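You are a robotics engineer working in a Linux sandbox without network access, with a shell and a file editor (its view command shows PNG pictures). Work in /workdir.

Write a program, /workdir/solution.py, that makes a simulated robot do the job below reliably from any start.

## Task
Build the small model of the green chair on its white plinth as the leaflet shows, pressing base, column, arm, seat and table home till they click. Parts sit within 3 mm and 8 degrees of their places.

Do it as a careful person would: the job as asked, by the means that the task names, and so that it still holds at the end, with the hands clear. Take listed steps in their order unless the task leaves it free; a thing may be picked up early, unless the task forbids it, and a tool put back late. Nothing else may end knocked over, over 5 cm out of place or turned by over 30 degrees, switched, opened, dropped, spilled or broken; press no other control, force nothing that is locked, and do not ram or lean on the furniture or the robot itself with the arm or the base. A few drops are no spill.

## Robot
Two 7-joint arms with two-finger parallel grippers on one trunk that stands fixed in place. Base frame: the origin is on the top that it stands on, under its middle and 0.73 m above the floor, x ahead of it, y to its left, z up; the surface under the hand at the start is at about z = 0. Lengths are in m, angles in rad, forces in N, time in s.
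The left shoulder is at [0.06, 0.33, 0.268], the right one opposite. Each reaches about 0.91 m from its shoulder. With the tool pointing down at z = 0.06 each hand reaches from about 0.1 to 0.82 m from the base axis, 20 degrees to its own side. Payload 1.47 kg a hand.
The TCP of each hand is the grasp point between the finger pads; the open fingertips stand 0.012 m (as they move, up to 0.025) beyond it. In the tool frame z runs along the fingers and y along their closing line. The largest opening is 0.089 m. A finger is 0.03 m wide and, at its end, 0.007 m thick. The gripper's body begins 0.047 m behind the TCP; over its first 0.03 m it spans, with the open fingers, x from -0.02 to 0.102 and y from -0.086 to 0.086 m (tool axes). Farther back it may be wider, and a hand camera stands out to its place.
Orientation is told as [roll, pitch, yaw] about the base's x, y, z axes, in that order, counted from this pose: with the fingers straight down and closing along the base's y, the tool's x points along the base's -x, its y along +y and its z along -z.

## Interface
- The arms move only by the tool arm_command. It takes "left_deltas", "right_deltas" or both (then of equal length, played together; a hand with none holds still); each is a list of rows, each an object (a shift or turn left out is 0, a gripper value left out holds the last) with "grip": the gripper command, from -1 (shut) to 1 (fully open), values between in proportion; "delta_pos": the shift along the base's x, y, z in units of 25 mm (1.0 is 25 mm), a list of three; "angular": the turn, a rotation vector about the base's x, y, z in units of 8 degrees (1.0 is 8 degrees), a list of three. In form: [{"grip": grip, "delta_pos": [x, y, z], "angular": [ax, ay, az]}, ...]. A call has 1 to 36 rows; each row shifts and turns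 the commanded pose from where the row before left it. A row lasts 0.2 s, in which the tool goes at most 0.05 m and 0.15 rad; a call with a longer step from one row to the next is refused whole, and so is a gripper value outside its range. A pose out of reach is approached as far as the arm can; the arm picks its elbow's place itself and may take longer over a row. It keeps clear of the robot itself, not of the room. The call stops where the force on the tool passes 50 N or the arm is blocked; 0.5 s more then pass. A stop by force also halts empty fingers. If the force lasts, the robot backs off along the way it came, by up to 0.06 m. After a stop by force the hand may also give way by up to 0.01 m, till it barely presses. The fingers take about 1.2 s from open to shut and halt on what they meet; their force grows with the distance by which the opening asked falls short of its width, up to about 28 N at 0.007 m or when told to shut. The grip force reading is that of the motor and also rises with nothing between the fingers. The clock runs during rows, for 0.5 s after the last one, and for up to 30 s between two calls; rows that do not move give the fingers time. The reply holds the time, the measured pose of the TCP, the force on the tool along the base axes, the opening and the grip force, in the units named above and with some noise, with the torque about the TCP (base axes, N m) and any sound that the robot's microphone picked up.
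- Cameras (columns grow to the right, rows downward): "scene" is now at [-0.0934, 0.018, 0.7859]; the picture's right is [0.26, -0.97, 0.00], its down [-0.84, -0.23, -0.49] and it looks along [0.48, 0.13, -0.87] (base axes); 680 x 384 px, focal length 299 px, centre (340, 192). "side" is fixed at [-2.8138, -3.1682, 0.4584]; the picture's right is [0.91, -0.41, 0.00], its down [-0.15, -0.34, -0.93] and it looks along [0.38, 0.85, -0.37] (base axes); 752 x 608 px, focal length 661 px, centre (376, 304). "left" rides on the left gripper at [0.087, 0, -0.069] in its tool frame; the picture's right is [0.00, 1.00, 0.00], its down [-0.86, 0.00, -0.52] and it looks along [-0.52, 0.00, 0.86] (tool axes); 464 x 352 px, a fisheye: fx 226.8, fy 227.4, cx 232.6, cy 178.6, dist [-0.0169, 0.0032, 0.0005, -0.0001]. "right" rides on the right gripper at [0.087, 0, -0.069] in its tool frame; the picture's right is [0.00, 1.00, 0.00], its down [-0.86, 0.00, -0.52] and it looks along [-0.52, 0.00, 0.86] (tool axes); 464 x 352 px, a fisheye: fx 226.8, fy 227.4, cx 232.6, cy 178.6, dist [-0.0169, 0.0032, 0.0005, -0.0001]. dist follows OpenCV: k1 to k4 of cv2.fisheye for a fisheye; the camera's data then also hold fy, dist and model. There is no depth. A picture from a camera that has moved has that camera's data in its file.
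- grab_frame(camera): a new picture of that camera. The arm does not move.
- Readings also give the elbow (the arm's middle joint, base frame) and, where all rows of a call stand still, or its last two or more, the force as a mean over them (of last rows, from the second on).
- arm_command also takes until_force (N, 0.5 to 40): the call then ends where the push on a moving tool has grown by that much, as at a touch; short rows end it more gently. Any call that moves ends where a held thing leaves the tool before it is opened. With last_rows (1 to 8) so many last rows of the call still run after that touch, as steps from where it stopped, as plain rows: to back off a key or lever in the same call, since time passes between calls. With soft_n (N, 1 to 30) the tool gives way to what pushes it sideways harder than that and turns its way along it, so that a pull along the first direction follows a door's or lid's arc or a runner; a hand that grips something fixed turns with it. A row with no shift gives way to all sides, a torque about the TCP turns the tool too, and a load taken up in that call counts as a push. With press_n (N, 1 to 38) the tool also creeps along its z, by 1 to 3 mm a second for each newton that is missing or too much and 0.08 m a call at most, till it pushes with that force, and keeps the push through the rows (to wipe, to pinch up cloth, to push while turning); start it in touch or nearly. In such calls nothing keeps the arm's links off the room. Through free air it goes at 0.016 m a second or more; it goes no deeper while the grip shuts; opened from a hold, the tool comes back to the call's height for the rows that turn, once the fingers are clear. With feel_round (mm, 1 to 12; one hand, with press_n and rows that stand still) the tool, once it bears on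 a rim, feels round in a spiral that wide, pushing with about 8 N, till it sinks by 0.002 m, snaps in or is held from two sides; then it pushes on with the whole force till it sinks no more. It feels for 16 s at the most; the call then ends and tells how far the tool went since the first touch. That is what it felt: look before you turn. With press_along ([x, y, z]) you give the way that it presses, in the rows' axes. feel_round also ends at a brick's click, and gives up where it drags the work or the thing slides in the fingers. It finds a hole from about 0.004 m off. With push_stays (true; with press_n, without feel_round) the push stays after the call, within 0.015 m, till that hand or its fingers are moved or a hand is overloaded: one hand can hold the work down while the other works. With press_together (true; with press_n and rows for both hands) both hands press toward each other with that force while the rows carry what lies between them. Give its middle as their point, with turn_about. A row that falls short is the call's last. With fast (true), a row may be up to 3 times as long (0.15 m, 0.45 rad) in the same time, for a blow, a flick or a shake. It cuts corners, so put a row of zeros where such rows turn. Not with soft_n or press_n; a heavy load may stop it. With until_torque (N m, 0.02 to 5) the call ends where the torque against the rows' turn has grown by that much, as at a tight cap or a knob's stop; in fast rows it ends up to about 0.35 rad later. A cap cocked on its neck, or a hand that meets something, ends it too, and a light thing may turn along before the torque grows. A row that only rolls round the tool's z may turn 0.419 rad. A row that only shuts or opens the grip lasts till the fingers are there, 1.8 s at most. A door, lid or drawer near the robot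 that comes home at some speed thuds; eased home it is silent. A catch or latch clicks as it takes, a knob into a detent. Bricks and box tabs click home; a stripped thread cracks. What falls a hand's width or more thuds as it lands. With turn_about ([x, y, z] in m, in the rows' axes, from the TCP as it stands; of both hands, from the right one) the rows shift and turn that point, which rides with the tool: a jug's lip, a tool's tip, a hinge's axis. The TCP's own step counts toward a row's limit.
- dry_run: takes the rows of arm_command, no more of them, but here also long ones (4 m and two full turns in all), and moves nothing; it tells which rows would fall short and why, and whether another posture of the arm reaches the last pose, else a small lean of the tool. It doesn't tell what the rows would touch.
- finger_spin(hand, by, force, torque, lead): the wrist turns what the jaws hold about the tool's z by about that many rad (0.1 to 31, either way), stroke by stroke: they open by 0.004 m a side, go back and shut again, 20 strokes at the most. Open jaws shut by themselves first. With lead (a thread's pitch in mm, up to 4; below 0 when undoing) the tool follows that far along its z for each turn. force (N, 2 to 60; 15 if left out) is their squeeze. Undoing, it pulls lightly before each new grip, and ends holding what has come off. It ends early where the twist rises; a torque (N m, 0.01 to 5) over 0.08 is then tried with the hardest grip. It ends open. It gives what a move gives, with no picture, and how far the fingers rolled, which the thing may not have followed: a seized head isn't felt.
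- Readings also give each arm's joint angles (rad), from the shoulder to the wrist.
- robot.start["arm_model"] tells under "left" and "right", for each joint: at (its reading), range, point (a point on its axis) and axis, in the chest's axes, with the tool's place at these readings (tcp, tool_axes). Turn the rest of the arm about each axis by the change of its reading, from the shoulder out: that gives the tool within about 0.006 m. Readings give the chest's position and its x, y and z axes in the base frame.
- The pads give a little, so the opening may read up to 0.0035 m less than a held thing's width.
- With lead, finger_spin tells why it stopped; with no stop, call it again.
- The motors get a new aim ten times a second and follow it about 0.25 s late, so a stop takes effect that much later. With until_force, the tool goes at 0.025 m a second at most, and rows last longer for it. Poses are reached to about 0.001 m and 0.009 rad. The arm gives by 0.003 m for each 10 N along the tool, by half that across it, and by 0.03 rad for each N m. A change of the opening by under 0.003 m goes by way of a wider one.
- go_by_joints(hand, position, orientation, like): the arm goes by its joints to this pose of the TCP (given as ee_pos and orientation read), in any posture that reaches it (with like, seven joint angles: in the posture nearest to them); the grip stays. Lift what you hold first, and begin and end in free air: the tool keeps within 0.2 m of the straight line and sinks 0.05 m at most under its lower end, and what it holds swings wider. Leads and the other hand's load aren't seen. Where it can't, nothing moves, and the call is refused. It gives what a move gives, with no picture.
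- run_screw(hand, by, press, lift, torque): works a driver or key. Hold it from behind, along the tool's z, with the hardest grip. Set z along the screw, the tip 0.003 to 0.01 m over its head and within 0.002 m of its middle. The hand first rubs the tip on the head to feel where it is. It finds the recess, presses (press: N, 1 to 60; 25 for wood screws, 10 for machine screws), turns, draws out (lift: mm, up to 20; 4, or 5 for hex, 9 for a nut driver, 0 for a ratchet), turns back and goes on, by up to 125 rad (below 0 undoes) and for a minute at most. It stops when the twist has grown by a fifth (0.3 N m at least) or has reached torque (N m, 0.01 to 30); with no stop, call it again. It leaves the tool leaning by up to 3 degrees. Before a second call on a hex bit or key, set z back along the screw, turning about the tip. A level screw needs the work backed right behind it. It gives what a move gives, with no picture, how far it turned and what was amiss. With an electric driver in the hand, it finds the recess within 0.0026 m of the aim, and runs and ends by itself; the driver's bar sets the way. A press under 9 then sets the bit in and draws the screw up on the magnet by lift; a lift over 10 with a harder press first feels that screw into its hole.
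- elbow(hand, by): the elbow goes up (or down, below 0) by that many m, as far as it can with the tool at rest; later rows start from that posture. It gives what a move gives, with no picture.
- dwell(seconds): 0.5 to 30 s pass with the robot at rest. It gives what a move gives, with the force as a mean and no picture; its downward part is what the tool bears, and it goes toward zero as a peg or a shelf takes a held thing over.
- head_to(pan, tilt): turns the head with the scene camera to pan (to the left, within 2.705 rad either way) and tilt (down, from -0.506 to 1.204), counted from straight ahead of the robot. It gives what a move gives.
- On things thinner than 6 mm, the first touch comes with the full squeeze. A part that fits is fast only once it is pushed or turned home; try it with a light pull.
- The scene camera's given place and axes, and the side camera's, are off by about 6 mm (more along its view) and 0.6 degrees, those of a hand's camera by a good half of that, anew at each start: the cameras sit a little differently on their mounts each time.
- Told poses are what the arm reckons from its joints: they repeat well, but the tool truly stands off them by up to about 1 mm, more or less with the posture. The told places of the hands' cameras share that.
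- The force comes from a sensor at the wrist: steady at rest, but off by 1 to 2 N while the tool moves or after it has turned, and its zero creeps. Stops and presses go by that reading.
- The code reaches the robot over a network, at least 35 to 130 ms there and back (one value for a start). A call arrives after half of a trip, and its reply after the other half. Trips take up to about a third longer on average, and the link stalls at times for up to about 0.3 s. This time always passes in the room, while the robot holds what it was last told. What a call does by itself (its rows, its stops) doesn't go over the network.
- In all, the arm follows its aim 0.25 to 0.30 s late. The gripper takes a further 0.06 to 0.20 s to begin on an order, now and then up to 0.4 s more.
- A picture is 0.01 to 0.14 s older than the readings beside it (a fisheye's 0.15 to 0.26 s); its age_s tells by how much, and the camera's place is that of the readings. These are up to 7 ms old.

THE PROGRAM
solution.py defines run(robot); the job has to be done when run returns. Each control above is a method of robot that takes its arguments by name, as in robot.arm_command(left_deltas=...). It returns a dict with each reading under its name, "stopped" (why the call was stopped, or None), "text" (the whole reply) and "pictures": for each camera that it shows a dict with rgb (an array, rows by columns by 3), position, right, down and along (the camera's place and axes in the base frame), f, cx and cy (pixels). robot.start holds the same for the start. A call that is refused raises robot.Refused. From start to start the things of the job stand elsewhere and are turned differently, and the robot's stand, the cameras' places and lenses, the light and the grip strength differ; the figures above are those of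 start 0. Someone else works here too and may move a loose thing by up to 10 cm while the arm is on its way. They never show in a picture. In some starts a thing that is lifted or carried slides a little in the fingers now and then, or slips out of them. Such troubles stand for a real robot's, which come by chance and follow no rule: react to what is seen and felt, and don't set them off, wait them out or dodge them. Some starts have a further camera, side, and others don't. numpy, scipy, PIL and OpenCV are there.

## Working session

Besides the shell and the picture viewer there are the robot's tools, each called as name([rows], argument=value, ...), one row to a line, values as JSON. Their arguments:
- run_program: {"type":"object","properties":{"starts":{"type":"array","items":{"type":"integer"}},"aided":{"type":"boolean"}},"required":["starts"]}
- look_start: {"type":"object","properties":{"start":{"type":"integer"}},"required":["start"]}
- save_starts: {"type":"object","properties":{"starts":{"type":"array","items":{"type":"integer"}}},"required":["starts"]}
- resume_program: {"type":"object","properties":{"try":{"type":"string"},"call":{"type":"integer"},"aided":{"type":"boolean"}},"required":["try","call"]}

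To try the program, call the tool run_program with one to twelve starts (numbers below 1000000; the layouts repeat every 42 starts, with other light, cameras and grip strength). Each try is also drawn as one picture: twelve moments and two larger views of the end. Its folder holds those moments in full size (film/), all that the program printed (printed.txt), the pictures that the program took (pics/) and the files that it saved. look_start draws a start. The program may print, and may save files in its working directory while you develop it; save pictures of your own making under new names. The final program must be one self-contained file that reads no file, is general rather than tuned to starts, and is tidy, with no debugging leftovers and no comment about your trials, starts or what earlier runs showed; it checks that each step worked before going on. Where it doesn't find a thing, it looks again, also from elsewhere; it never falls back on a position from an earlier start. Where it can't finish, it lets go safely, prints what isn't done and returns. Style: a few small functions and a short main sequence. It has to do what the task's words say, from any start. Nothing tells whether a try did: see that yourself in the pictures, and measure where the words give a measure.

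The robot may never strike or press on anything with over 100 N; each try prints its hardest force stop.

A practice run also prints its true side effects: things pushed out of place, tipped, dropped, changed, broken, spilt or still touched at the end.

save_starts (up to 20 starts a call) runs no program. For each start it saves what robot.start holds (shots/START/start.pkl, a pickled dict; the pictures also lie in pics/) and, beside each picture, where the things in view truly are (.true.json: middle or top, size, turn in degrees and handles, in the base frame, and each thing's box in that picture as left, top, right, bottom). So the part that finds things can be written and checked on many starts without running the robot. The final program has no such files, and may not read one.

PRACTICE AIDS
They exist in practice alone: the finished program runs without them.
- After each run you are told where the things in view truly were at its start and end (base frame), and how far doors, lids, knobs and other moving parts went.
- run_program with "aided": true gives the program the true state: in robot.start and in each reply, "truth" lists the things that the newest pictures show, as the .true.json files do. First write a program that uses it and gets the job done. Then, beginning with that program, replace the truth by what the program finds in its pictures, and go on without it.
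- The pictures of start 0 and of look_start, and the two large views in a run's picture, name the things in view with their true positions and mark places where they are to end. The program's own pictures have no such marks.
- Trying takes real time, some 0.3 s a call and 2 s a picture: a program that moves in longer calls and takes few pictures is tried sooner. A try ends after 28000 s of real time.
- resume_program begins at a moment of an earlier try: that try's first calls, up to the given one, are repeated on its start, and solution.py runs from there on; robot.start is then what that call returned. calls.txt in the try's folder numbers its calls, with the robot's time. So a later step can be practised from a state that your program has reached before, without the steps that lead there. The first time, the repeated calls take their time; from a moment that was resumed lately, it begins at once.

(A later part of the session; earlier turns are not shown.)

```bash
cd /workdir && cat src/e_parts.py
```

```text
# ---------------------------------------------------------------- the kit (mm, each part as it stands when built in)

CUPS = [(80 * np.cos(k * 72 * DEG), 80 * np.sin(k * 72 * DEG)) for k in range(5)]
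SWING = np.array([-0.8, 0.6, 0])
BOARD = 12
HOLDER = (-103.9, -4.9)
# Rows across the seat's shell, front edge first: x, z, half width, and how far its sides bend away in x and z.
SEAT_ROWS = np.array([
    (-69.6, 9.4, 47.7, 1.2, 2.2), (-64.4, 13.2, 55.5, 0.5, 1.5), (-56.2, 15.4, 60.1, -0.2, 1.8),
    (-29.5, 14, 59.9, -3.6, 5.1), (6.1, 11.2, 59.2, -6.3, 8.3), (34.8, 12.1, 57.9, -9, 9.9),
    (50.2, 17.5, 56.4, -12.3, 9.3), (60.3, 31.4, 52.6, -14.9, 8.5), (63.5, 50.3, 53.8, -14.3, 6.4),
    (69.1, 77.1, 55.3, -10.6, 3.2), (74.3, 106.3, 53.5, -6, 0.3), (76.8, 114.2, 51.7, -5.5, 0.1),
    (80, 119.3, 46, -4.9, -0.3)])


def seat_point(row, side):
    x, z, width, dx, dz = (np.interp(row, range(len(SEAT_ROWS)), column) for column in SEAT_ROWS.T)
    return np.array([x + side ** 2 * dx, side * width, z + side ** 2 * dz])


def seat_normal(row, side):
    return unit(np.cross(seat_point(row + 0.5, side) - seat_point(row - 0.5, side),
                         seat_point(row, side + 0.1) - seat_point(row, side - 0.1)))


def seat_shape():
    patches = [[seat_point(r, s) + seat_normal(r, s) * skin
                for r in (row, row + 1) for s in (side, side + 1 / 3) for skin in (-1.3, 1.3)]
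               for row in range(len(SEAT_ROWS) - 1) for side in np.arange(-3, 3) / 3]
    return Shape(patches, [box((-7.5, 7.5), (-7.5, 7.5), (0, 8)), box((-28, 32), (-24, 24), (7, 9))], 4)


def star_shape():
    leg = np.r_[box([9], (-3.5, 3.5), (19, 33.4)), box([80], (-3.5, 3.5), (2, 8.6))]
    legs = [apply(turn(Z * k * 72 * DEG), leg) for k in range(5)]
    return Shape([post(11.4, 13, 44), post(7, 0, 13)] + legs + [post(5.7, 0, 10.3, cup) for cup in CUPS])


def arm_shape():
    path = [SWING * out + Z * up for out, up in [(8, 4.2), (90, 4.2), (97.1, 7.1), (100, 14.2), (100, 68)]]
    return Shape([box((-8, 8), (-8, 8), (0, 8)), post(5.8, 67.5, 81, SWING * 100)]
                 + [rod(a, b, 3.3) for a, b in zip(path, path[1:])], [post(3, 81, 89, SWING * 100)])


def table_shape():
    plate = np.concatenate([post(5, 8.5, 15, (x, y)) for x in (-85.5, 5) for y in (-117, 10)])
    return Shape([plate, post(13, -1, 15, HOLDER), box((-6.5, 6.5), (-6.5, 6.5), (0, 10))])


def plinth_shape():
    fittings = [post(12, 16, 20.5, cup) for cup in CUPS] + [post(3, 16, 40), box((-105, -93), (-35, 35), (16, 23.5))]
    return Shape([box((-111, 101), (-109, 109), (15.5, 16))], [box((-111, 101), (-109, 109), (0, 15.5))] + fittings, 4)


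def holder_shapes():
    board = Shape([box((-142, 142), (-100, 100), (0, 12))],
                  [box((38, 100), (-32, 9), (12, 25)), box((-47, -27), (60, 80), (12, 26)), post(4, 12, 28, (-42, -72))], 4)
    rails = [box((-28, 49), (y - 4, y + 4), (12, 28)) for y in (-15, -100)]
    slots = [box((x - 7, x + 7), (47, 117), (12, 20)) for x in (-46, 2)]
    return [board, Shape([box((-62, 62), (-127, 127), (0, 12))], rails + slots, 4),
            Shape([box((-22, 22), (-110, 110), (0, 12))], [], 4)]


class Thing:
    """Something on the bench, with the tone that tells it from the rest. Its pose is None till it is found."""

    def __init__(self, name, shape, tone, pose=None):
        self.name, self.shape, self.tone, self.pose = name, shape, tone, pose

    def points(self):
        return apply(self.pose, self.shape.points)

    def distance(self, points):
        return self.shape.distance(apply(inv(self.pose), points))

    def middle(self, pose=None):
        return apply(self.pose if pose is None else pose, self.shape.middle[None])[0]


class Part(Thing):
    """A loose part of the model.

    `rests` are the sides that it may be set down on, `folds` is in how many ways it fits when turned about its
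    axis, and `looks` is in how many it looks the same. `depth` (mm) is how far it slides into its place.
    `twins` are turns after which it could be mistaken for itself.
    """

    def __init__(self, name, shape, tone, grasps, rests=(-Z,), folds=1, looks=None, depth=9, clicks=False, twins=()):
        super().__init__(name, shape, tone)
        self.twins = twins
        self.rests, self.folds, self.looks, self.depth, self.clicks = rests, folds, looks or folds, depth * MM, clicks
        self.grasps = list(grasps)
        self.tools = np.array([grasp.pose for grasp in self.grasps])
        self.parent, self.target, self.sure, self.failures = None, np.eye(4), 0, 0

    @functools.cache
    def allows(self, index):
        """Whether the part's own shape leaves room for one of its grasps."""
        return gripper(self.grasps[index].width + 4 * MM).distance(apply(inv(self.tools[index]), self.shape.points)).min() > 0

    def guesses(self, count):
        """Upright or on any face of its hull, turned any way."""
        hull = ConvexHull(self.shape.corners)
        sides = np.diff(hull.points[hull.simplices], axis=1)
        areas = norm(np.cross(sides[:, 0], sides[:, 1]))
        down = hull.equations[RANDOM.choice(len(areas), count, p=areas / areas.sum()), :3]
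        tilts = unit(np.cross(down + 1e-6 * X, -Z)) * np.arccos(-down[:, 2:]) * (RANDOM.random((count, 1)) < 0.6)
        return Rotation.from_rotvec(RANDOM.uniform(-np.pi, np.pi, (count, 1)) * Z) * Rotation.from_rotvec(tilts)

    def resting(self, down):
        """The pose, about the origin, in which it comes to rest when it is set on one of its sides."""
        centre, faces = self.shape.points.mean(0), ConvexHull(self.shape.corners).equations
        for _ in range(9):
            down = faces[np.argmin(faces[:, :3] @ down / (faces[:, :3] @ centre + faces[:, 3])), :3]
        pose = turn(unit(np.cross(down + 1e-6 * X, -Z)) * np.arccos(-down[2])) @ shift(-centre)
        return shift(-Z * apply(pose, self.shape.corners)[:, 2].min()) @ pose


# A `firm` grasp bears the press into place; a `propped` one is lowered till the pads' edges rest on the part.
Grasp = collections.namedtuple("Grasp", "pose width cost firm propped")


def pinches(point, along, closing, width, leans, depths, sides=(0,), rolls=(0,), cost=0.0, firm=True, propped=False):
    """Grasps (mm, degrees) whose pads meet a point at some depth from their tips and some way to their side.

    The hand is first rolled about the direction `along`, then leaned away from it.
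    """
    for roll, lean in itertools.product(rolls, leans):
        pose = tool_pose(np.multiply(point, MM), along, closing) @ turn(Z * roll * DEG) @ turn(Y * lean * DEG)
        for depth, side in itertools.product(depths, sides):
            tool = pose @ shift(-side * MM, 0, depth * MM - fingertip(width * MM))
            for flip in (1, -1):
                risk = cost + (side / 13) ** 2 + 0.15 * abs(depth - depths[0])
                yield Grasp(tool * [flip, flip, 1, 1], width * MM, risk, firm, propped)


def fan(most, step=15, middle=0):
    return range(middle - most, middle + most + (most < 180), step)


def card(name, tone, thickness, length, height, folds):
    grasps = [*pinches((0, 0, height - 7), -Z, X, thickness, fan(45), (8,)),
              *pinches((0, 0, height - 5), -Z, Y, length, fan(180, 10), (2, 0.5), (-10, 0, 10), cost=1)]
    shape = Shape([box((-thickness / 2, thickness / 2), (-length / 2, length / 2), (0, height))])
    return Part(name, shape, tone, grasps, (X, -X), folds)


def castor():
    hood = lathe([(3.8, 0.2), (6.4, 3), (8.1, 7), (8.1, 8.7), (7.3, 12), (5.9, 15)])
    grasps = [*pinches((0, 0, 9), -Z, Y, 16.7, range(0, 190, 10), (2.5, 0.5), (-11, -7, 0, 7, 11)),
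              *pinches((0, 0, 12), -Z, Y, 16.7, range(0, 80, 10), (2.5, 1), (-12, -7, 7, 12), cost=0.7),
              *pinches((0, 0, 19), -Z, Y, 4.4, range(0, 80, 10), (2,), (-12, -7, 0, 7, 12), cost=0.7)]
    return Part("castor", Shape([hood], [post(2.2, 0, 21.7)], 1.5), "black", grasps, (-Z, -Z, X), ROUND, depth=6)


def star_base():
    grasps = list(pinches((0, 0, 40), -Z, Y, 22.7, fan(45), (5,), rolls=fan(12, 12)))
    grasps += pinches((55, 0, 12), -Z, Y, 7, fan(180), (6, 3), cost=1.5)
    return Part("star base", star_shape(), "dark", grasps, folds=5, clicks=True)


def column():
    shape = Shape([post(6, 0, 46)], [post(4, 46, 60), post(7, 60, 63), box((-3.5, 3.5), (-3.5, 3.5), (63, 79))])
    grasps = pinches((0, 0, 73), -Z, Y, 7.2, range(0, 100, 10), (6, 3, 1), (-11, -7, 0, 7, 11))
    return Part("column", shape, "dark", grasps, (X,), folds=4, looks=ROUND, depth=27, clicks=True, twins=half_turns(23 * Z, [X]))


def swing_arm():
    grasps = list(pinches(SWING * 30 + Z * 4.2, SWING, Z, 6.8, fan(40, 10, 90), (3, 1.5), (-8, 0, 8), fan(180)))
    for out, up, axis, width in [(65, 4.2, SWING, 6.8), (100, 42, Z, 6.8), (100, 74, Z, 11.6)]:
        grasps += pinches(SWING * out + Z * up, axis, np.cross(Z, SWING), width, fan(90, 15, 90), (width / 2, 1.5), (-9, 0, 9),
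                          fan(180), cost=0.5, firm=False)
    twins = half_turns(SWING * 47 + Z * 42, [Z, SWING]) + half_turns(SWING * 100 + Z * 4.2, [Z - SWING])
    return Part("swing arm", arm_shape(), "dark", grasps, depth=18, clicks=True, twins=twins + [a @ twins[2] for a in twins[:2]])


def seat():
    back = turn(Y * 17.7 * DEG)[:3]
    grasps = [*pinches((74.2, 0, 108), -back[:, 2], back[:, 0], 5, fan(45), (16, 10)),
              *pinches(seat_point(2, 0), X, Z, 5, fan(45), (8,), cost=1)]
    for row, side in itertools.product((3, 9), (-0.8, 0.8)):
        inward = seat_point(row, 0.8 * side) - seat_point(row, 1.2 * side)
        grasps += pinches(seat_point(row, side), inward, seat_normal(row, side), 4, fan(45), (8,), cost=1.5, firm=False)
    return Part("seat", seat_shape(), "green", grasps, clicks=True, twins=half_turns((52, 0, 12), [Z - 0.77 * X]))


def table():
    grasps = [*pinches((-90, HOLDER[1], 16.5), -Z - X, Y, 26.3, [0], [22], [-16.5], cost=-1.5, propped=True),
              *pinches((*HOLDER, 10), -Z, Y, 26.3, fan(180, 10), (7, 4, 2), (-10, -5, 5, 10), fan(30, 10), firm=False)]
    return Part("table", table_shape(), "dark", grasps, clicks=True, twins=half_turns((-40, -53.5, 12), [X, Y, Z]))


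def bottle():
    shape = Shape([lathe([(8.1, 0), (9.1, 1.5), (9.1, 26.7), (4.1, 36.8)])], [post(3.8, 36.8, 45)])
    grasps = [*pinches((0, 0, 22), -Z, Y, 18.4, range(0, 130, 10), (6, 3), (-11, -7, 0, 7, 11)),
              *pinches((0, 0, 6), -Z, Y, 18.4, fan(30, 15, 90), (5,), (-11, 0, 11), cost=1, firm=False),
              *pinches((0, 0, 22.5), X, Z, 45, fan(30), (5,), cost=1, firm=False)]
    return Part("bottle", shape, "blue", grasps, (-Z, X), ROUND, depth=14, twins=half_turns(17 * Z, [X]))


def kit():
    return [seat(), table(), star_base(), card("sign", "red", 3.6, 60, 30, 2), card("tablet", "grey", 4, 53, 35, 1),
            bottle(), swing_arm(), column(), *[castor() for _ in CUPS]]


def fixtures():
    leaflet = Shape([[(x, y, 2 * x) for x in (0, 25) for y in (-210, 210)] + [(25, 0, 0)]],
                    [[(x, y, z) for x, z in [(0, 0), (135, 266), (195, 0)] for y in (-210, 210)]], 10)
    return [Thing("leaflet", leaflet, "white"),
            *[Thing(name, shape, "oak") for name, shape in zip(("parts board", "table rest", "strip"), holder_shapes())]]


# The sockets and slots that the holders have for parts: the holder, and the place on it.
SOCKETS = {"column": ("parts board", (-37, 70, 12)), "sign": ("table rest", (-46, 82, 12)),
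           "tablet": ("table rest", (2, 82, 12))}
# The leaflet's steps: the part, what it goes on, and the place on that.
STEPS = [("sign", "plinth", (-99.2, 0, 15.5)), *[("castor", "plinth", (*cup, 16)) for cup in CUPS],
         ("star base", "plinth", (0, 0, 31)), ("column", "star base", (0, 0, 18.3)),
         ("swing arm", "column", (0, 0, 62)), ("seat", "swing arm", (0, 0, 8.7)), ("table", "swing arm", (-79.3, 60.6, 80.5)),
         ("tablet", "table", (-82, -67, 10)), ("bottle", "table", (*HOLDER, 1.5))]
```

```bash
cd /workdir && cat src/f_find.py
```

```text
# ---------------------------------------------------------------- finding things in pictures

CELL = 4 * MM


def lattice(low, high, cell):
    return np.stack(np.meshgrid(*[np.arange(a, b + cell / 2, cell) for a, b in zip(low, high)], indexing="ij"), -1)


def cover(view, things):
    """Mask of the pixels that show these things."""
    mask = np.zeros(view.grey.shape, np.uint8)
    for thing in things:
        for hull in thing.shape.hulls:
            corners = apply(thing.pose, hull.points)
            corners = corners if len(corners) > 8 else np.linspace(corners, corners[:, None], 5).reshape(-1, 3)
            if (apply(inv(view.pose), corners)[:, 2] > 0).all():
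                cv2.fillConvexPoly(mask, cv2.convexHull(view.project(corners).round().astype(np.int32)), 1)
    return cv2.dilate(mask, np.ones((3, 3)))


def bench_mask(view, walls):
    """Mask of the pixels that look down between the walls and the robot."""
    rays, walls = view.pixel_rays(), np.r_[walls, [[1, 0, 0, 0.04]]]
    ends = view.eye + rays * view.eye[2] / np.maximum(-rays[..., 2:], 0.01)
    return cv2.resize(((ends @ walls[:, :3].T + walls[:, 3]).min(-1) > 0).astype(np.float32), view.grey.shape[::-1])


def seen(views, images, masks, points):
    """For each point, the mean of the images over the views that show it, the near ones counting most."""
    total = np.zeros(points.shape[:-1] + (3,))
    for view, image, mask in zip(views, images, masks):
        weight = 1 / dot(points - view.eye, points - view.eye)[..., None]
        total[..., :2] += weight * sample(np.dstack([image * mask, mask]).astype(np.float32), view.project(points))
        total[..., 2:] += weight
    return total[..., 0] / np.maximum(total[..., 1], 0.35 * total[..., 2])


def find_walls(views):
    """Planes along the far and the left edge of the bench's wooden top."""
    cells = lattice((0.1, -0.7, 0), (1.1, 1.2, 0), 5 * MM)[:, :, 0]
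    wood = seen(views, [tones(view.rgb)["wood"] for view in views], [view.clear for view in views], cells) > 0.5
    patches = ndimage.label(ndimage.binary_opening(wood, np.ones((7, 7))))[0]
    large = (patches > 0) & (np.bincount(patches.ravel())[patches] > 600)
    far, left = cells[large.sum(1) > 15, 0, 0].max(), cells[0, large.sum(0) > 25, 1].max()
    return np.array([[-1, 0, 0, far - 0.005], [0, -1, 0, left - 0.005]])


def find_clutter(views, low, high, known):
    """Tall things that are no part of the kit: no view shows the bench or a known thing through them."""
    points = lattice((*low[:2], 0.06), (*high[:2], 0.3), 8 * MM)
    images = [(1 - tones(view.rgb)["wood"]) * (1 - cover(view, known)) for view in views]
    solid = np.ones(points.shape[:3], bool)
    for level in range(points.shape[2]):
        below = solid[..., level].copy()
        solid[below, level:] = seen(views, images, [view.clear for view in views], points[below, level])[:, None] > 0.85
    patches, count = ndimage.label(solid[..., 0], np.ones((3, 3)))
    for patch in range(1, count + 1):
        cloud = points[solid & (patches == patch)[..., None]]
        if cloud[:, 2].max() > 0.1:
            corners = (np.r_[cloud, cloud * (X + Y)][:, None] / MM + box((-9, 9), (-9, 9), [9])).reshape(-1, 3)
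            yield Thing("clutter", Shape([corners[ConvexHull(corners).vertices]], spacing=8), None, np.eye(4))


def find_fixture(thing, views, low, high, others):
    """The pose of something that lies flat on the bench, facing the robot: its tone inside, another round it."""
    cells, reach = lattice((*low[:2], 0.0119), (*high[:2], 0.0119), 2 * MM)[:, :, 0], 0.24
    votes = [np.where(cover(view, others), -1, 2 * match[thing.tone] - match["wood"] - match["white"])
             for view in views for match in [tones(view.rgb)]]
    votes, best = seen(views, votes, [view.clear for view in views], cells), []
    offsets = lattice((-reach, -reach, 0.0119), (reach, reach, 0.0119), 2 * MM)[:, :, 0]
    gap = Shape([np.concatenate(thing.shape.hulls[0].points / MM * [[X + Y + Z], [X + Y]])]).distance(offsets)
    inside, ring = (gap < 0) * (1 + 5 * (gap > -0.015)), (gap < 0.018) & (thing.shape.distance(offsets) > 0.003)
    for yaw in range(-20, 21):
        kernel = ndimage.rotate(inside / inside.sum() - ring / ring.sum(), yaw, reshape=False, order=1)
        scores = cv2.filter2D(votes, -1, kernel, borderType=cv2.BORDER_REPLICATE)
        best.append((scores.max(), scores.argmax(), yaw))
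    score, cell, yaw = max(best)
    pose = shift(cells.reshape(-1, 3)[cell] * (X + Y)) @ turn(Z * yaw * DEG)
    return fit(thing, pose, views, others, (5, 4, 3, 2, 2), LEVEL), score


@functools.cache
def probes(shape, count=60):
    """Points on a shape, and points just beside it."""
    faces = np.concatenate([surface_points(hull, shape.spacing) for hull in shape.hulls[:shape.coloured]])
    eyes = shape.middle + unit(RANDOM.normal(size=(12, 3)))
    beside = np.concatenate([point + out * 7 * MM for point, out in (shape.outline(eye, MM) for eye in eyes)])
    return np.r_[RANDOM.choice(thinned(faces, shape.spacing), count), RANDOM.choice(beside, count)]


def apart(shape, pose, other):
    """How far two poses of a shape differ, turns that map it onto itself not counting."""
    return shape.distance(apply(inv(pose) @ other, shape.corners)).max()


def blobs(volume, radius):
    """The cells round which most of a volume's weight lies within about a radius."""
    weight = [ndimage.gaussian_filter(np.maximum(volume, 0), share * radius / CELL, truncate=2.5, mode="nearest")
              for share in (0.4, 1)]
    weight = weight[0] - 0.8 * weight[1]
    peaks = np.argwhere((weight == ndimage.maximum_filter(weight, 5)) & (weight > 0.15 * weight.max()))
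    return peaks[np.argsort(-weight[tuple(peaks.T)])[:6]]


def likely_poses(part, volume, cell, place):
    """Climb from many random poses round a cell to a few, with scores, in which a part fills the blob there."""
    size, local = part.shape.radius, probes(part.shape)
    pivot, first = local[:len(local) // 2].mean(0), np.maximum(cell - int(2 * size / CELL) - 4, 0)
    volume = volume[tuple(map(slice, first, cell + int(2 * size / CELL) + 5))]
    count, offsets = int(80 + 3000 * size), (np.argwhere(volume > -1) + first - cell) * CELL
    weights = np.maximum(volume.ravel(), 1e-6) ** 2 * (norm(offsets) < 1.2 * size)
    turns, places = part.guesses(20 * count).as_matrix(), RANDOM.choice(offsets, 20 * count, p=weights / weights.sum())
    places -= dot(turns, RANDOM.choice(local[:len(local) // 2] - pivot, (20 * count, 1)))
    for blur in (0.12, 0.06, 0):
        blurred = ndimage.gaussian_filter(volume, blur * size / CELL)
        for _ in range(8):
            tries = max(3, count // len(places)) if len(places) <= count else 1
            steps = RANDOM.normal(0, MM + 0.6 * blur * size, (len(places), tries, 6)) * (np.arange(tries) > 0)[:, None]
            swings = Rotation.from_rotvec(steps[..., 3:].reshape(-1, 3) / (size + 0.01)).as_matrix()
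            turns, places = swings.reshape(-1, tries, 3, 3) @ turns[:, None], places[:, None] + steps[..., :3]
            cells = (turns @ (local - pivot).T + places[..., None]) / CELL + (cell - first)[:, None]
            on, beside = np.split(ndimage.map_coordinates(blurred, np.moveaxis(cells, 2, 0), order=1, mode="nearest"), 2, -1)
            scores = on.mean(-1) - np.maximum(beside, 0).mean(-1) * (1 - 6 * blur)
            keep = np.argsort(-scores.max(1))[:int(np.clip(0.85 * len(places), 16, count))]
            turns, places, scores = (values[keep, scores.argmax(1)[keep]] for values in (turns, places, scores))
    found = []
    for score, attitude, offset in zip(scores, turns, places):
        pose = shift(place + offset) @ turn(rotvec(attitude)) @ shift(-pivot)
        if len(found) < 4 and all(apart(part.shape, pose, other) > 0.12 * size + MM for _, other in found):
            found.append((score, pose))
    return found


def credit(thing, pose, views, others):
    """How believable a pose is: its outline is seen, and the thing neither hovers nor sinks into the bench."""
    points = apply(pose, thing.shape.corners)
    gap = min([points[:, 2].min()] + [max(other.distance(points).min(), 0) for other in others])
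    return agreement(thing, pose, views, others) - 0.3 * ramp(abs(gap), 2 * MM, 8 * MM)


def marked(part, poses, points, views, image):
    """For each pose, the mean of an image (a function of the view) at those points (mm) of a part that it shows."""
    scores = np.zeros(len(poses))
    for view in views:
        values = sample(image(view), view.project(apply(poses, points * MM)))
        for k, eye in enumerate(apply(inv(poses), view.eye[None])[:, 0]):
            scores[k] += np.mean(values[k] * (part.shape.depth(eye, unit(points * MM - eye)) > norm(points * MM - eye) - 3 * MM))
    return scores / len(views)


def right_way_round(part, pose, views):
    """Tell poses of one outline apart, by a castor's bright stem, the sign's lettering or the tablet's dark screen."""
    def specks(view):
        size = int(8 * MM / PIXEL / norm(view.eye - pose[:3, 3])) | 1
        return cv2.morphologyEx(view.rgb[..., 2], cv2.MORPH_TOPHAT, np.ones((size + 2, size + 2))).clip(0, 0.6)

    if part.name == "castor":
        attitudes = [np.eye(4)] + [turn(Z * k * 10 * DEG) @ turn(Y * tilt * DEG) for k in range(36) for tilt in (16, 90, 129)]
        poses = shift(apply(pose, 8 * MM * Z[None])) @ attitudes @ shift(-8 * MM * Z)
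        scores = marked(part, poses, box([0], [0], (20, 21.5)), views, lambda view: cv2.dilate(specks(view), None) ** 0.5)
        poses[poses[:, 2, 2] > 0.9] = poses[0]
    elif part.name in ("sign", "tablet"):
        poses = pose @ shift(part.shape.middle) @ [turn(axis * np.pi) for axis in (0 * X, X, Y, Z)] @ shift(-part.shape.middle)
        marks = ((-1.8, 1.8), specks) if part.name == "sign" else ([2], lambda view: (0.7 - view.rgb[..., 2]).clip(-0.3, 0.3))
        scores = marked(part, poses, box(marks[0], range(-18, 19, 3), [19]), views, marks[1]) + poses[:, 2, 2].round()
    else:
        lying = part.looks == ROUND and pose[2, 2] < 0.9
        return tool_pose(pose[:3, 3], pose[:3, 2], np.cross(Z, pose[:3, 2])) if lying else pose
    log("  marks", scores[0], scores[1:].max(), np.arccos(poses[1 + scores[1:].argmax(), 2, 2]) / DEG)
    return poses[np.argmax(scores + 0.04 * poses[:, 2, 2])]


def stem_stands(pose, views):
    """Whether steep views show the bright tip of a castor's stem, against its black body, just over some place."""
    offsets = lattice((-0.007, -0.007, 0), (0.007, 0.007, 0), 0.5 * MM).reshape(-1, 1, 3)
    tip, body = (np.log(0.06 + np.array([sample(view.rgb[..., 2], view.project(apply(pose, lathe([ring]) * MM) + offsets))
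                                         for view in views])) for ring in ((1, 21.5), (4.3, 16)))
    contrast = (tip.mean(-1) - np.percentile(body, 70, axis=-1)).mean(0)
    log("  stem", contrast.max(), offsets[contrast.argmax()] / MM)
    return contrast.max() > 0.4 and norm(offsets[contrast.argmax(), 0]) < 2.8 * MM


def grounded(part, pose, views, others):
    """Refit a part that seems to rest on the bench or on a board, so that it does."""
    gaps = apply(pose, part.shape.corners)[:, 2].min() - np.array([0, BOARD * MM])
    gap = min(gaps, key=abs)
    return fit(part, shift(-Z * gap) @ pose, views, others, (4, 2), LEVEL) if abs(gap) < 3 * MM and part.shape.radius < 0.05 else pose


class Search:
    """Looks for parts within a box, from what a set of views shows there besides the known things."""

    def __init__(self, views, low, high, known, walls):
        self.views, self.points, self.known = views, lattice(low, high, CELL), list(known)
        hiding = [thing for thing in known if thing.shape.middle[2] > 0.03 or isinstance(thing, Part)]
        self.masks = [(view.clear * (1 - cover(view, hiding)), bench_mask(view, walls)) for view in views]
        self.taken, self.volumes = self.points[..., 2] < -MM, {}
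        for thing in known:
            self.exclude(thing, -MM)

    def exclude(self, thing, margin):
        corners = apply(thing.pose, thing.shape.corners)
        near = ((self.points > corners.min(0) - margin) & (self.points < corners.max(0) + margin)).all(-1)
        self.taken[near] |= thing.distance(self.points[near]) < margin

    def volume(self, tone):
        """How well each cell matches a tone; beyond the bench only a mismatch counts. A coarse glance comes first."""
        if tone not in self.volumes:
            images = [tones(view.rgb)[tone].astype(np.float32) for view in self.views]
            masks = [shown * np.maximum(bench, image < 0.3) for image, (shown, bench) in zip(images, self.masks)]
            spread = [cv2.dilate(image, np.ones((9, 9))) for image in images]
            glance = seen(self.views, spread, masks, self.points[::3, ::3, ::3]) > 0.45
            promising = glance[np.ix_(*[np.minimum(np.arange(1, n + 1), n - 1) // 3 for n in self.taken.shape])]
            self.volumes[tone], promising = np.zeros(self.taken.shape, np.float32), promising & ~self.taken
            self.volumes[tone][promising] = seen(self.views, images, masks, self.points[promising]) ** 3
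        return np.where(self.taken, -0.5, self.volumes[tone])

    def guesses(self, part):
        """Rows of (score, pose, doubt): in its holder's socket, where it was before, and where its tone is seen."""
        volume = self.volume(part.tone)
        girth = int(0.9 * sum(hull.area for hull in part.shape.hulls) ** 0.5 / CELL)
        volume -= ndimage.grey_opening(np.where(self.taken, 1, volume), (girth, girth, 1), mode="nearest") * ~self.taken
        found = sorted([(*guess, FREE) for cell in blobs(volume, part.shape.radius)
                        for guess in likely_poses(part, volume, cell, self.points[tuple(cell)])], key=lambda row: -row[0])
        best, (holder, socket) = found[0][0] if found else 0, SOCKETS.get(part.name, (None, None))
        return ([(best + 0.15, thing.pose @ shift(np.multiply(socket, MM)), LEVEL) for thing in self.known if thing.name == holder]
                + [(best, part.pose, FREE)] * (part.pose is not None) + found[:8])

    def fitted(self, part, score, guess, doubt):
        middle = part.middle(guess)
        views = sorted(self.views, key=lambda view: norm(middle - view.eye) / (view.shows(middle) + 0.1))[:6]
        reach = (0.005 + 0.2 * part.shape.radius) / PIXEL / norm(middle - views[0].eye)
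        pose = fit(part, guess, views, self.known, np.geomspace(max(reach, 3), 2, 6).round(), doubt)
        return score, credit(part, pose, views, self.known), pose, views

    def find(self, part):
        """The pose in which the views show a part, and how believable it is."""
        found = []
        for enough in (0.65, 0.65, 0.55, 0.5):
            if all(row[1] < enough for row in found):
                found += [self.fitted(part, *guess) for guess in self.guesses(part)]
                for score, _, pose, _ in sorted(found, key=lambda row: row[0] + row[1])[-1:]:
                    found += [self.fitted(part, score, pose @ twin, FREE) for twin in part.twins]
        log(part.name, *[x for f in sorted(found, key=lambda f: -f[0] - f[1])[:2] for x in f[:3]])
        _, sure, pose, views = max(found, key=lambda row: row[0] + row[1], default=(0, 0, None, None))
        return grounded(part, right_way_round(part, pose, views), views, self.known) if found else None, sure
```

```bash
cd /workdir && cat src/h_plan.py src/i_look.py
```

```text
# ---------------------------------------------------------------- choosing hand and grasp

# The part's pose, the tool's pose, the arm's posture, how far the fingers open, and by how much the part is left to drop there.
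Station = collections.namedtuple("Station", "cost part tool joints opening drop")
Move = collections.namedtuple("Move", "cost hand grasp take leave")


class Site:
    """The ways in which the hands can take or leave a part at one place, in any of some equal poses."""

    def __init__(self, rooms, part, poses, drops=(0,), costs=0):
        self.rooms, self.part, self.poses, self.drops = rooms, part, poses, drops
        self.station, tools = functools.cache(self.best_station), poses @ part.tools[:, None]
        self.costs, corners = costs + 2 * (1 + tools[..., 2, 2]), gripper(0).corners
        corners = np.insert(corners[ConvexHull(corners).vertices], 3, 1, axis=1)
        for plane in [(0, 0, 1, drops[-1]), *rooms["left"].walls]:
            self.costs[(plane @ tools @ corners.T).min(-1) < 0] = np.inf

    def best_station(self, hand, index):
        room, grasp, options = self.rooms[hand], self.part.grasps[index], []
        for cost, pose in zip(self.costs[index], self.poses):
            for drop, tight in itertools.product(self.drops * bool(np.isfinite(cost)), (0, SPARE / 2)):
                tool, opening = above(pose, drop) @ grasp.pose, grasp.width + SPARE - tight
                if room.hand_gap(tool, opening) > 0.5 * MM and room.hand_gap(tool, grasp.width) > 0.5 * MM:
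                    gaps = room.thing_gaps(above(tool, 0.003), opening)
                    crowding = 0.1 * norm(ramp(gaps, ROOM, 0) ** 2) + ramp(gaps.min(initial=1), 0.004, 0)
                    options.append(Station(cost + 150 * (drop + tight) + crowding, pose, tool, None, opening, drop))
                    break
        stations = (station._replace(cost=station.cost + room.strain(joints, room.arm_gap(joints)), joints=joints)
                    for station in sorted(options, key=cheapness) for joints in working_posture(room, station.tool, station.opening))
        return min(itertools.islice(stations, 5), key=cheapness, default=None)


def cheapness(option):
    return option.cost


def working_posture(room, tool, opening):
    """A posture for a tool's pose from which it can be both drawn back and lifted, if there is one."""
    ends = behind(tool), above(tool)
    for joints in itertools.islice(room.postures(tool, opening, None), 2):
        if all(room.hand_gap((tool + end) / 2, opening) > 0 and list(room.like(end, opening, joints)) for end in ends):
            return [joints]
    return []


def moves(part, source, goal, firm):
    """Ways to bring a part from one site to another in a single grasp, roughly the best first."""
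    costs = np.array([grasp.cost if grasp.firm or not firm else np.inf for grasp in part.grasps])
    costs += RANDOM.random(len(costs)) * 0.5 * part.failures
    least = costs + np.min(source.costs, 1) + np.min(goal.costs, 1)
    for index, hand in itertools.product(np.argsort(least)[:np.isfinite(least).sum()], HANDS):
        if part.allows(index) and (take := source.station(hand, index)) and (leave := goal.station(hand, index)):
            yield Move(costs[index] + take.cost + leave.cost, hand, part.grasps[index], take, leave)


def best_move(part, source, goal, firm, count=8):
    return min(itertools.islice(moves(part, source, goal, firm), count), key=cheapness, default=None)


def graspable(rig, part, pose, *without):
    """Whether a hand could take a part in some pose, if certain things were not there."""
    rooms = {hand: rig.surroundings(hand, [part, *without], other_parked=True) for hand in HANDS}
    site = Site(rooms, part, turns(pose, part.looks))
    return best_move(part, site, site, False, 1) is not None


def free_sites(rig, rooms, part):
    """Sites on the bare bench where a part could be set down, those far from all other parts first."""
    rests = [part.resting(down) for down in (*part.rests, -part.pose[2, :3])]
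    points = thinned(part.shape.points, 8 * MM)
    parts = cKDTree(np.concatenate([other.points()[:, :2] for other in rig.others(part) if isinstance(other, Part)]))
    for margin in np.geomspace(0.09, 0.012, 4000):
        place = RANDOM.uniform((-0.3, -0.38, 0), (0.24, 0.38, 0))
        pose = rig.things[0].pose @ shift(place) @ turn(Z * RANDOM.uniform(-np.pi, np.pi)) @ RANDOM.choice(rests)
        spread = apply(pose, points)
        if (rig.model.distance(spread).min() > margin / 2 and parts.query(spread[:, :2])[0].min() > margin
                and all(room.tree.query(spread, distance_upper_bound=margin)[0].min() > margin / 2
                        and min(room.wall_gap(spread).min(), room.sphere_gap(spread).min()) > 0.03 + margin / 2
                        for room in rooms.values())):
            yield Site(rooms, part, turns(pose, part.looks), (0, 2 * MM, 4 * MM), 0.03 / margin)


def plan(rig, part, aside=False):
    """The next move for a part and whether it ends in the model; else it leads to a site that allows a better grasp."""
    rooms = {hand: rig.surroundings(hand, [part], other_parked=True) for hand in HANDS}
    astray = np.arange(part.looks) % (part.looks // part.folds) > 0
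    source, options = Site(rooms, part, turns(part.pose, part.looks), costs=1.5 * astray), []
    goal = Site(rooms, part, turns(part.target, part.folds), (0,) if part.clicks else tuple(np.arange(-2 * MM, part.depth / 2, 2 * MM)))
    direct = None if aside else best_move(part, source, goal, True)
    for site in itertools.islice(free_sites(rig, rooms, part), 0 if direct and direct.cost < 4 else 40):
        if move := best_move(part, source, site, False, 2):
            there = Site(rooms, part, site.poses)
            onward = best_move(part, there if aside else goal, there, True, 2)
            options.append(move._replace(cost=move.cost + (onward.cost + 3 if onward else 40) - 2 * site.poses[0, 2, 2]))
        if sum(1 if option.cost < 30 else 0.25 for option in options) >= 4:
            break
    move = min(options + [direct] * bool(direct), key=cheapness, default=None)
    return move, move is direct


# ---------------------------------------------------------------- looking

SURE = 0.55
LOW, STEEP = (15, 55), (66, 82)  # degrees over the horizon from which things are looked at


def viewpoints(rig, thing, distance, heights, taken, blinds):
    """Tool poses that show a thing well, from directions unlike those of the views taken so far."""
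    middle, points = thing.middle(), apply(thing.pose, probes(thing.shape)[:30])
    azimuth, height = RANDOM.uniform(0, 2 * np.pi, 70), RANDOM.uniform(*heights, 70) * DEG
    ways = np.column_stack([np.cos(azimuth) * np.cos(height), np.sin(azimuth) * np.cos(height), np.sin(height)])
    eyes, worth = middle + ways * distance * RANDOM.uniform(1, 2, (70, 1)), []
    blinds = [other for other in rig.others(thing) + blinds if other.distance(middle[None]) < distance]
    for eye, way in zip(eyes, ways):
        free = [other.shape.depth(eye, unit(points - eye), other.pose) > norm(points - eye) - 0.004 for other in blinds]
        unlike = min([1] + [norm(np.cross(way, unit(view.eye - middle))) for view in taken])
        worth.append(ramp(np.all(free, 0).mean(), 0.25, 1) ** 2 * unlike * (eye[0] > 0.05) / norm(eye - middle))
    return (looking(eyes[k], middle, roll) for k in np.argsort(worth)[::-1] if worth[k] for roll in (0, 0.6, -0.6))


def look(rig, thing, count, distance=0.0, heights=LOW, taken=()):
    """Add views of a thing from several sides, taken by a hand that holds nothing."""
    views, distance = list(taken), max(distance, 0.11 + 1.4 * thing.shape.radius)
    blinds = [Thing("hand", gripper(rig.opening(hand)), None, rig.pose(hand)) for hand in rig.loads]
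    hands = sorted(set(HANDS) - set(rig.loads), key=lambda hand: abs(norm(rig.arms[hand].points[0] - thing.middle()) - 0.55))
    for _ in range(count):
        for hand in hands:
            if rig.travel(hand, viewpoints(rig, thing, distance, heights, views, blinds)):
                views.append(rig.picture(hand))
                break
    return views


def scan(rig, middle):
    """Views of the whole bench, from high above and from all sides."""
    views, phase = [], RANDOM.uniform(180, 220)
    for hand, sides in (("right", (-0.3, -0.1)), ("left", (0.08, 0.26))):
        home = rig.arms[hand].points[0] + (0.3, 0, 0.1)
        for k in range(10):
            target = middle + (-0.11, sides[k % 2], 0)
            eye = target + turn(Z * (phase + 36 * k) * DEG)[:3, 0] * (0.22, 0.12, 0.28)[k % 3] + 0.36 * Z
            if rig.travel(hand, (looking(eye + (home - eye) * pull, target, roll)
                                 for pull in (0, 0.2, 0.4, 0.6) for roll in (0, 0.6, -0.6))):
                views.append(rig.picture(hand))
        rig.park(hand)
    return views


def bench_box(rig, top):
    return np.array([0.04, rig.things[0].pose[1, 3] - 0.45, -CELL]), np.r_[rig.walls[:2, 3], top]


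def survey(rig):
    """Find the walls, the plinth, the fixtures and the parts. Till then the hands stay high and near their start."""
    views = [rig.view(hand, rig.robot.start["pictures"][hand]) for hand in HANDS]
    ceiling, leftmost = [0, 0, 1, -0.18], max(rig.arms["left"].points[0, 1] + 0.15, rig.pose("left")[1, 3] + 0.09)
    rig.walls = np.array([[-1, 0, 0, 0.64], [0, -1, 0, leftmost], ceiling])
    rig.park(*HANDS)
    views += [rig.picture(hand) for hand in HANDS]
    rig.walls[1] = find_walls(views)[1]
    plinth = Thing("plinth", plinth_shape(), "white")
    views += scan(rig, find_fixture(plinth, views, (0.1, -0.5), rig.walls[:2, 3], [])[0][:3, 3])
    for camera in rig.cameras.values():
        calibrate(camera, views)
    rig.walls = find_walls(views)
    plinth.pose = find_fixture(plinth, views, (0.1, -0.5), rig.walls[:, 3], [])[0]
    rig.things.append(plinth)
    low, high = bench_box(rig, 0)
    for thing in fixtures():
        thing.pose, score = find_fixture(thing, views, low, high - 0.03 * X, rig.things)
        log(thing.name, score, thing.pose)
        rig.things.append(thing)
    rig.things += kit()
    find_parts(rig, views)
    rig.things.append(Thing("unseen", Shape([box((200, 750), (-300, -20), (0, 190))], spacing=15), None, shift(Y * low[1])))
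    rig.model = Thing("model", Shape([box((-300, 125), (-125, 140), (0, 240))]), None, plinth.pose)
    log("plinth", plinth.pose, rig.walls[:, 3])
    plinth.pose = fit(plinth, plinth.pose, look(rig, plinth, 4), rig.others(plinth), (3, 2, 2), LEVEL)
    log("plinth", plinth.pose)


def named(rig, name):
    return next(thing for thing in rig.things if thing.name == name)


def loose_parts(rig):
    return [thing for thing in rig.things if isinstance(thing, Part) and thing not in rig.built.values()]


def find_parts(rig, views):
    """Find all loose parts anew, the large ones first."""
    parts = loose_parts(rig)
    for part in parts:
        part.pose = None
    for large in (True, False):
        low, high = bench_box(rig, 0.154 if large else 0.104)
        if not large and not any(thing.name == "clutter" for thing in rig.things):
            rig.things += find_clutter(views, low - 0.12 * Y, high - 0.05, rig.others())
        search = Search(views, low, high, rig.others(), rig.walls)
        for part in parts:
            if (part.name in ("seat", "table", "star base")) == large:
                part.pose, part.sure = search.find(part)
                if part.pose is not None:
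                    search.exclude(part, 0.005)
                    search.known.append(part)


def search_round(rig, part, views, reach):
    middle, reach = part.middle(), part.shape.radius + reach
    low, high = np.r_[middle[:2] - reach, -CELL], middle + np.multiply(reach, (1, 1, 1.3))
    pose, part.sure = Search(views, low, high, rig.others(part), rig.walls).find(part) if len(views) > 1 else (None, 0)
    part.pose = pose if part.sure > 0.3 else part.pose
    return part.sure


def locate(rig, part):
    """Measure from close by how a part lies. If it is not there, look round about, and then over the whole bench."""
    for enough in (SURE, 0.7 * SURE) * (part.pose is not None):
        if search_round(rig, part, look(rig, part, 3), 0.02) > enough:
            return
        if enough == SURE and part.sure < 0.7 * SURE:
            search_round(rig, part, look(rig, part, 5, 0.3, (35, 70)), 0.15)
    find_parts(rig, scan(rig, rig.things[0].pose[:3, 3]))
    raise Failed(f"the {part.name} is nowhere to be seen")
```

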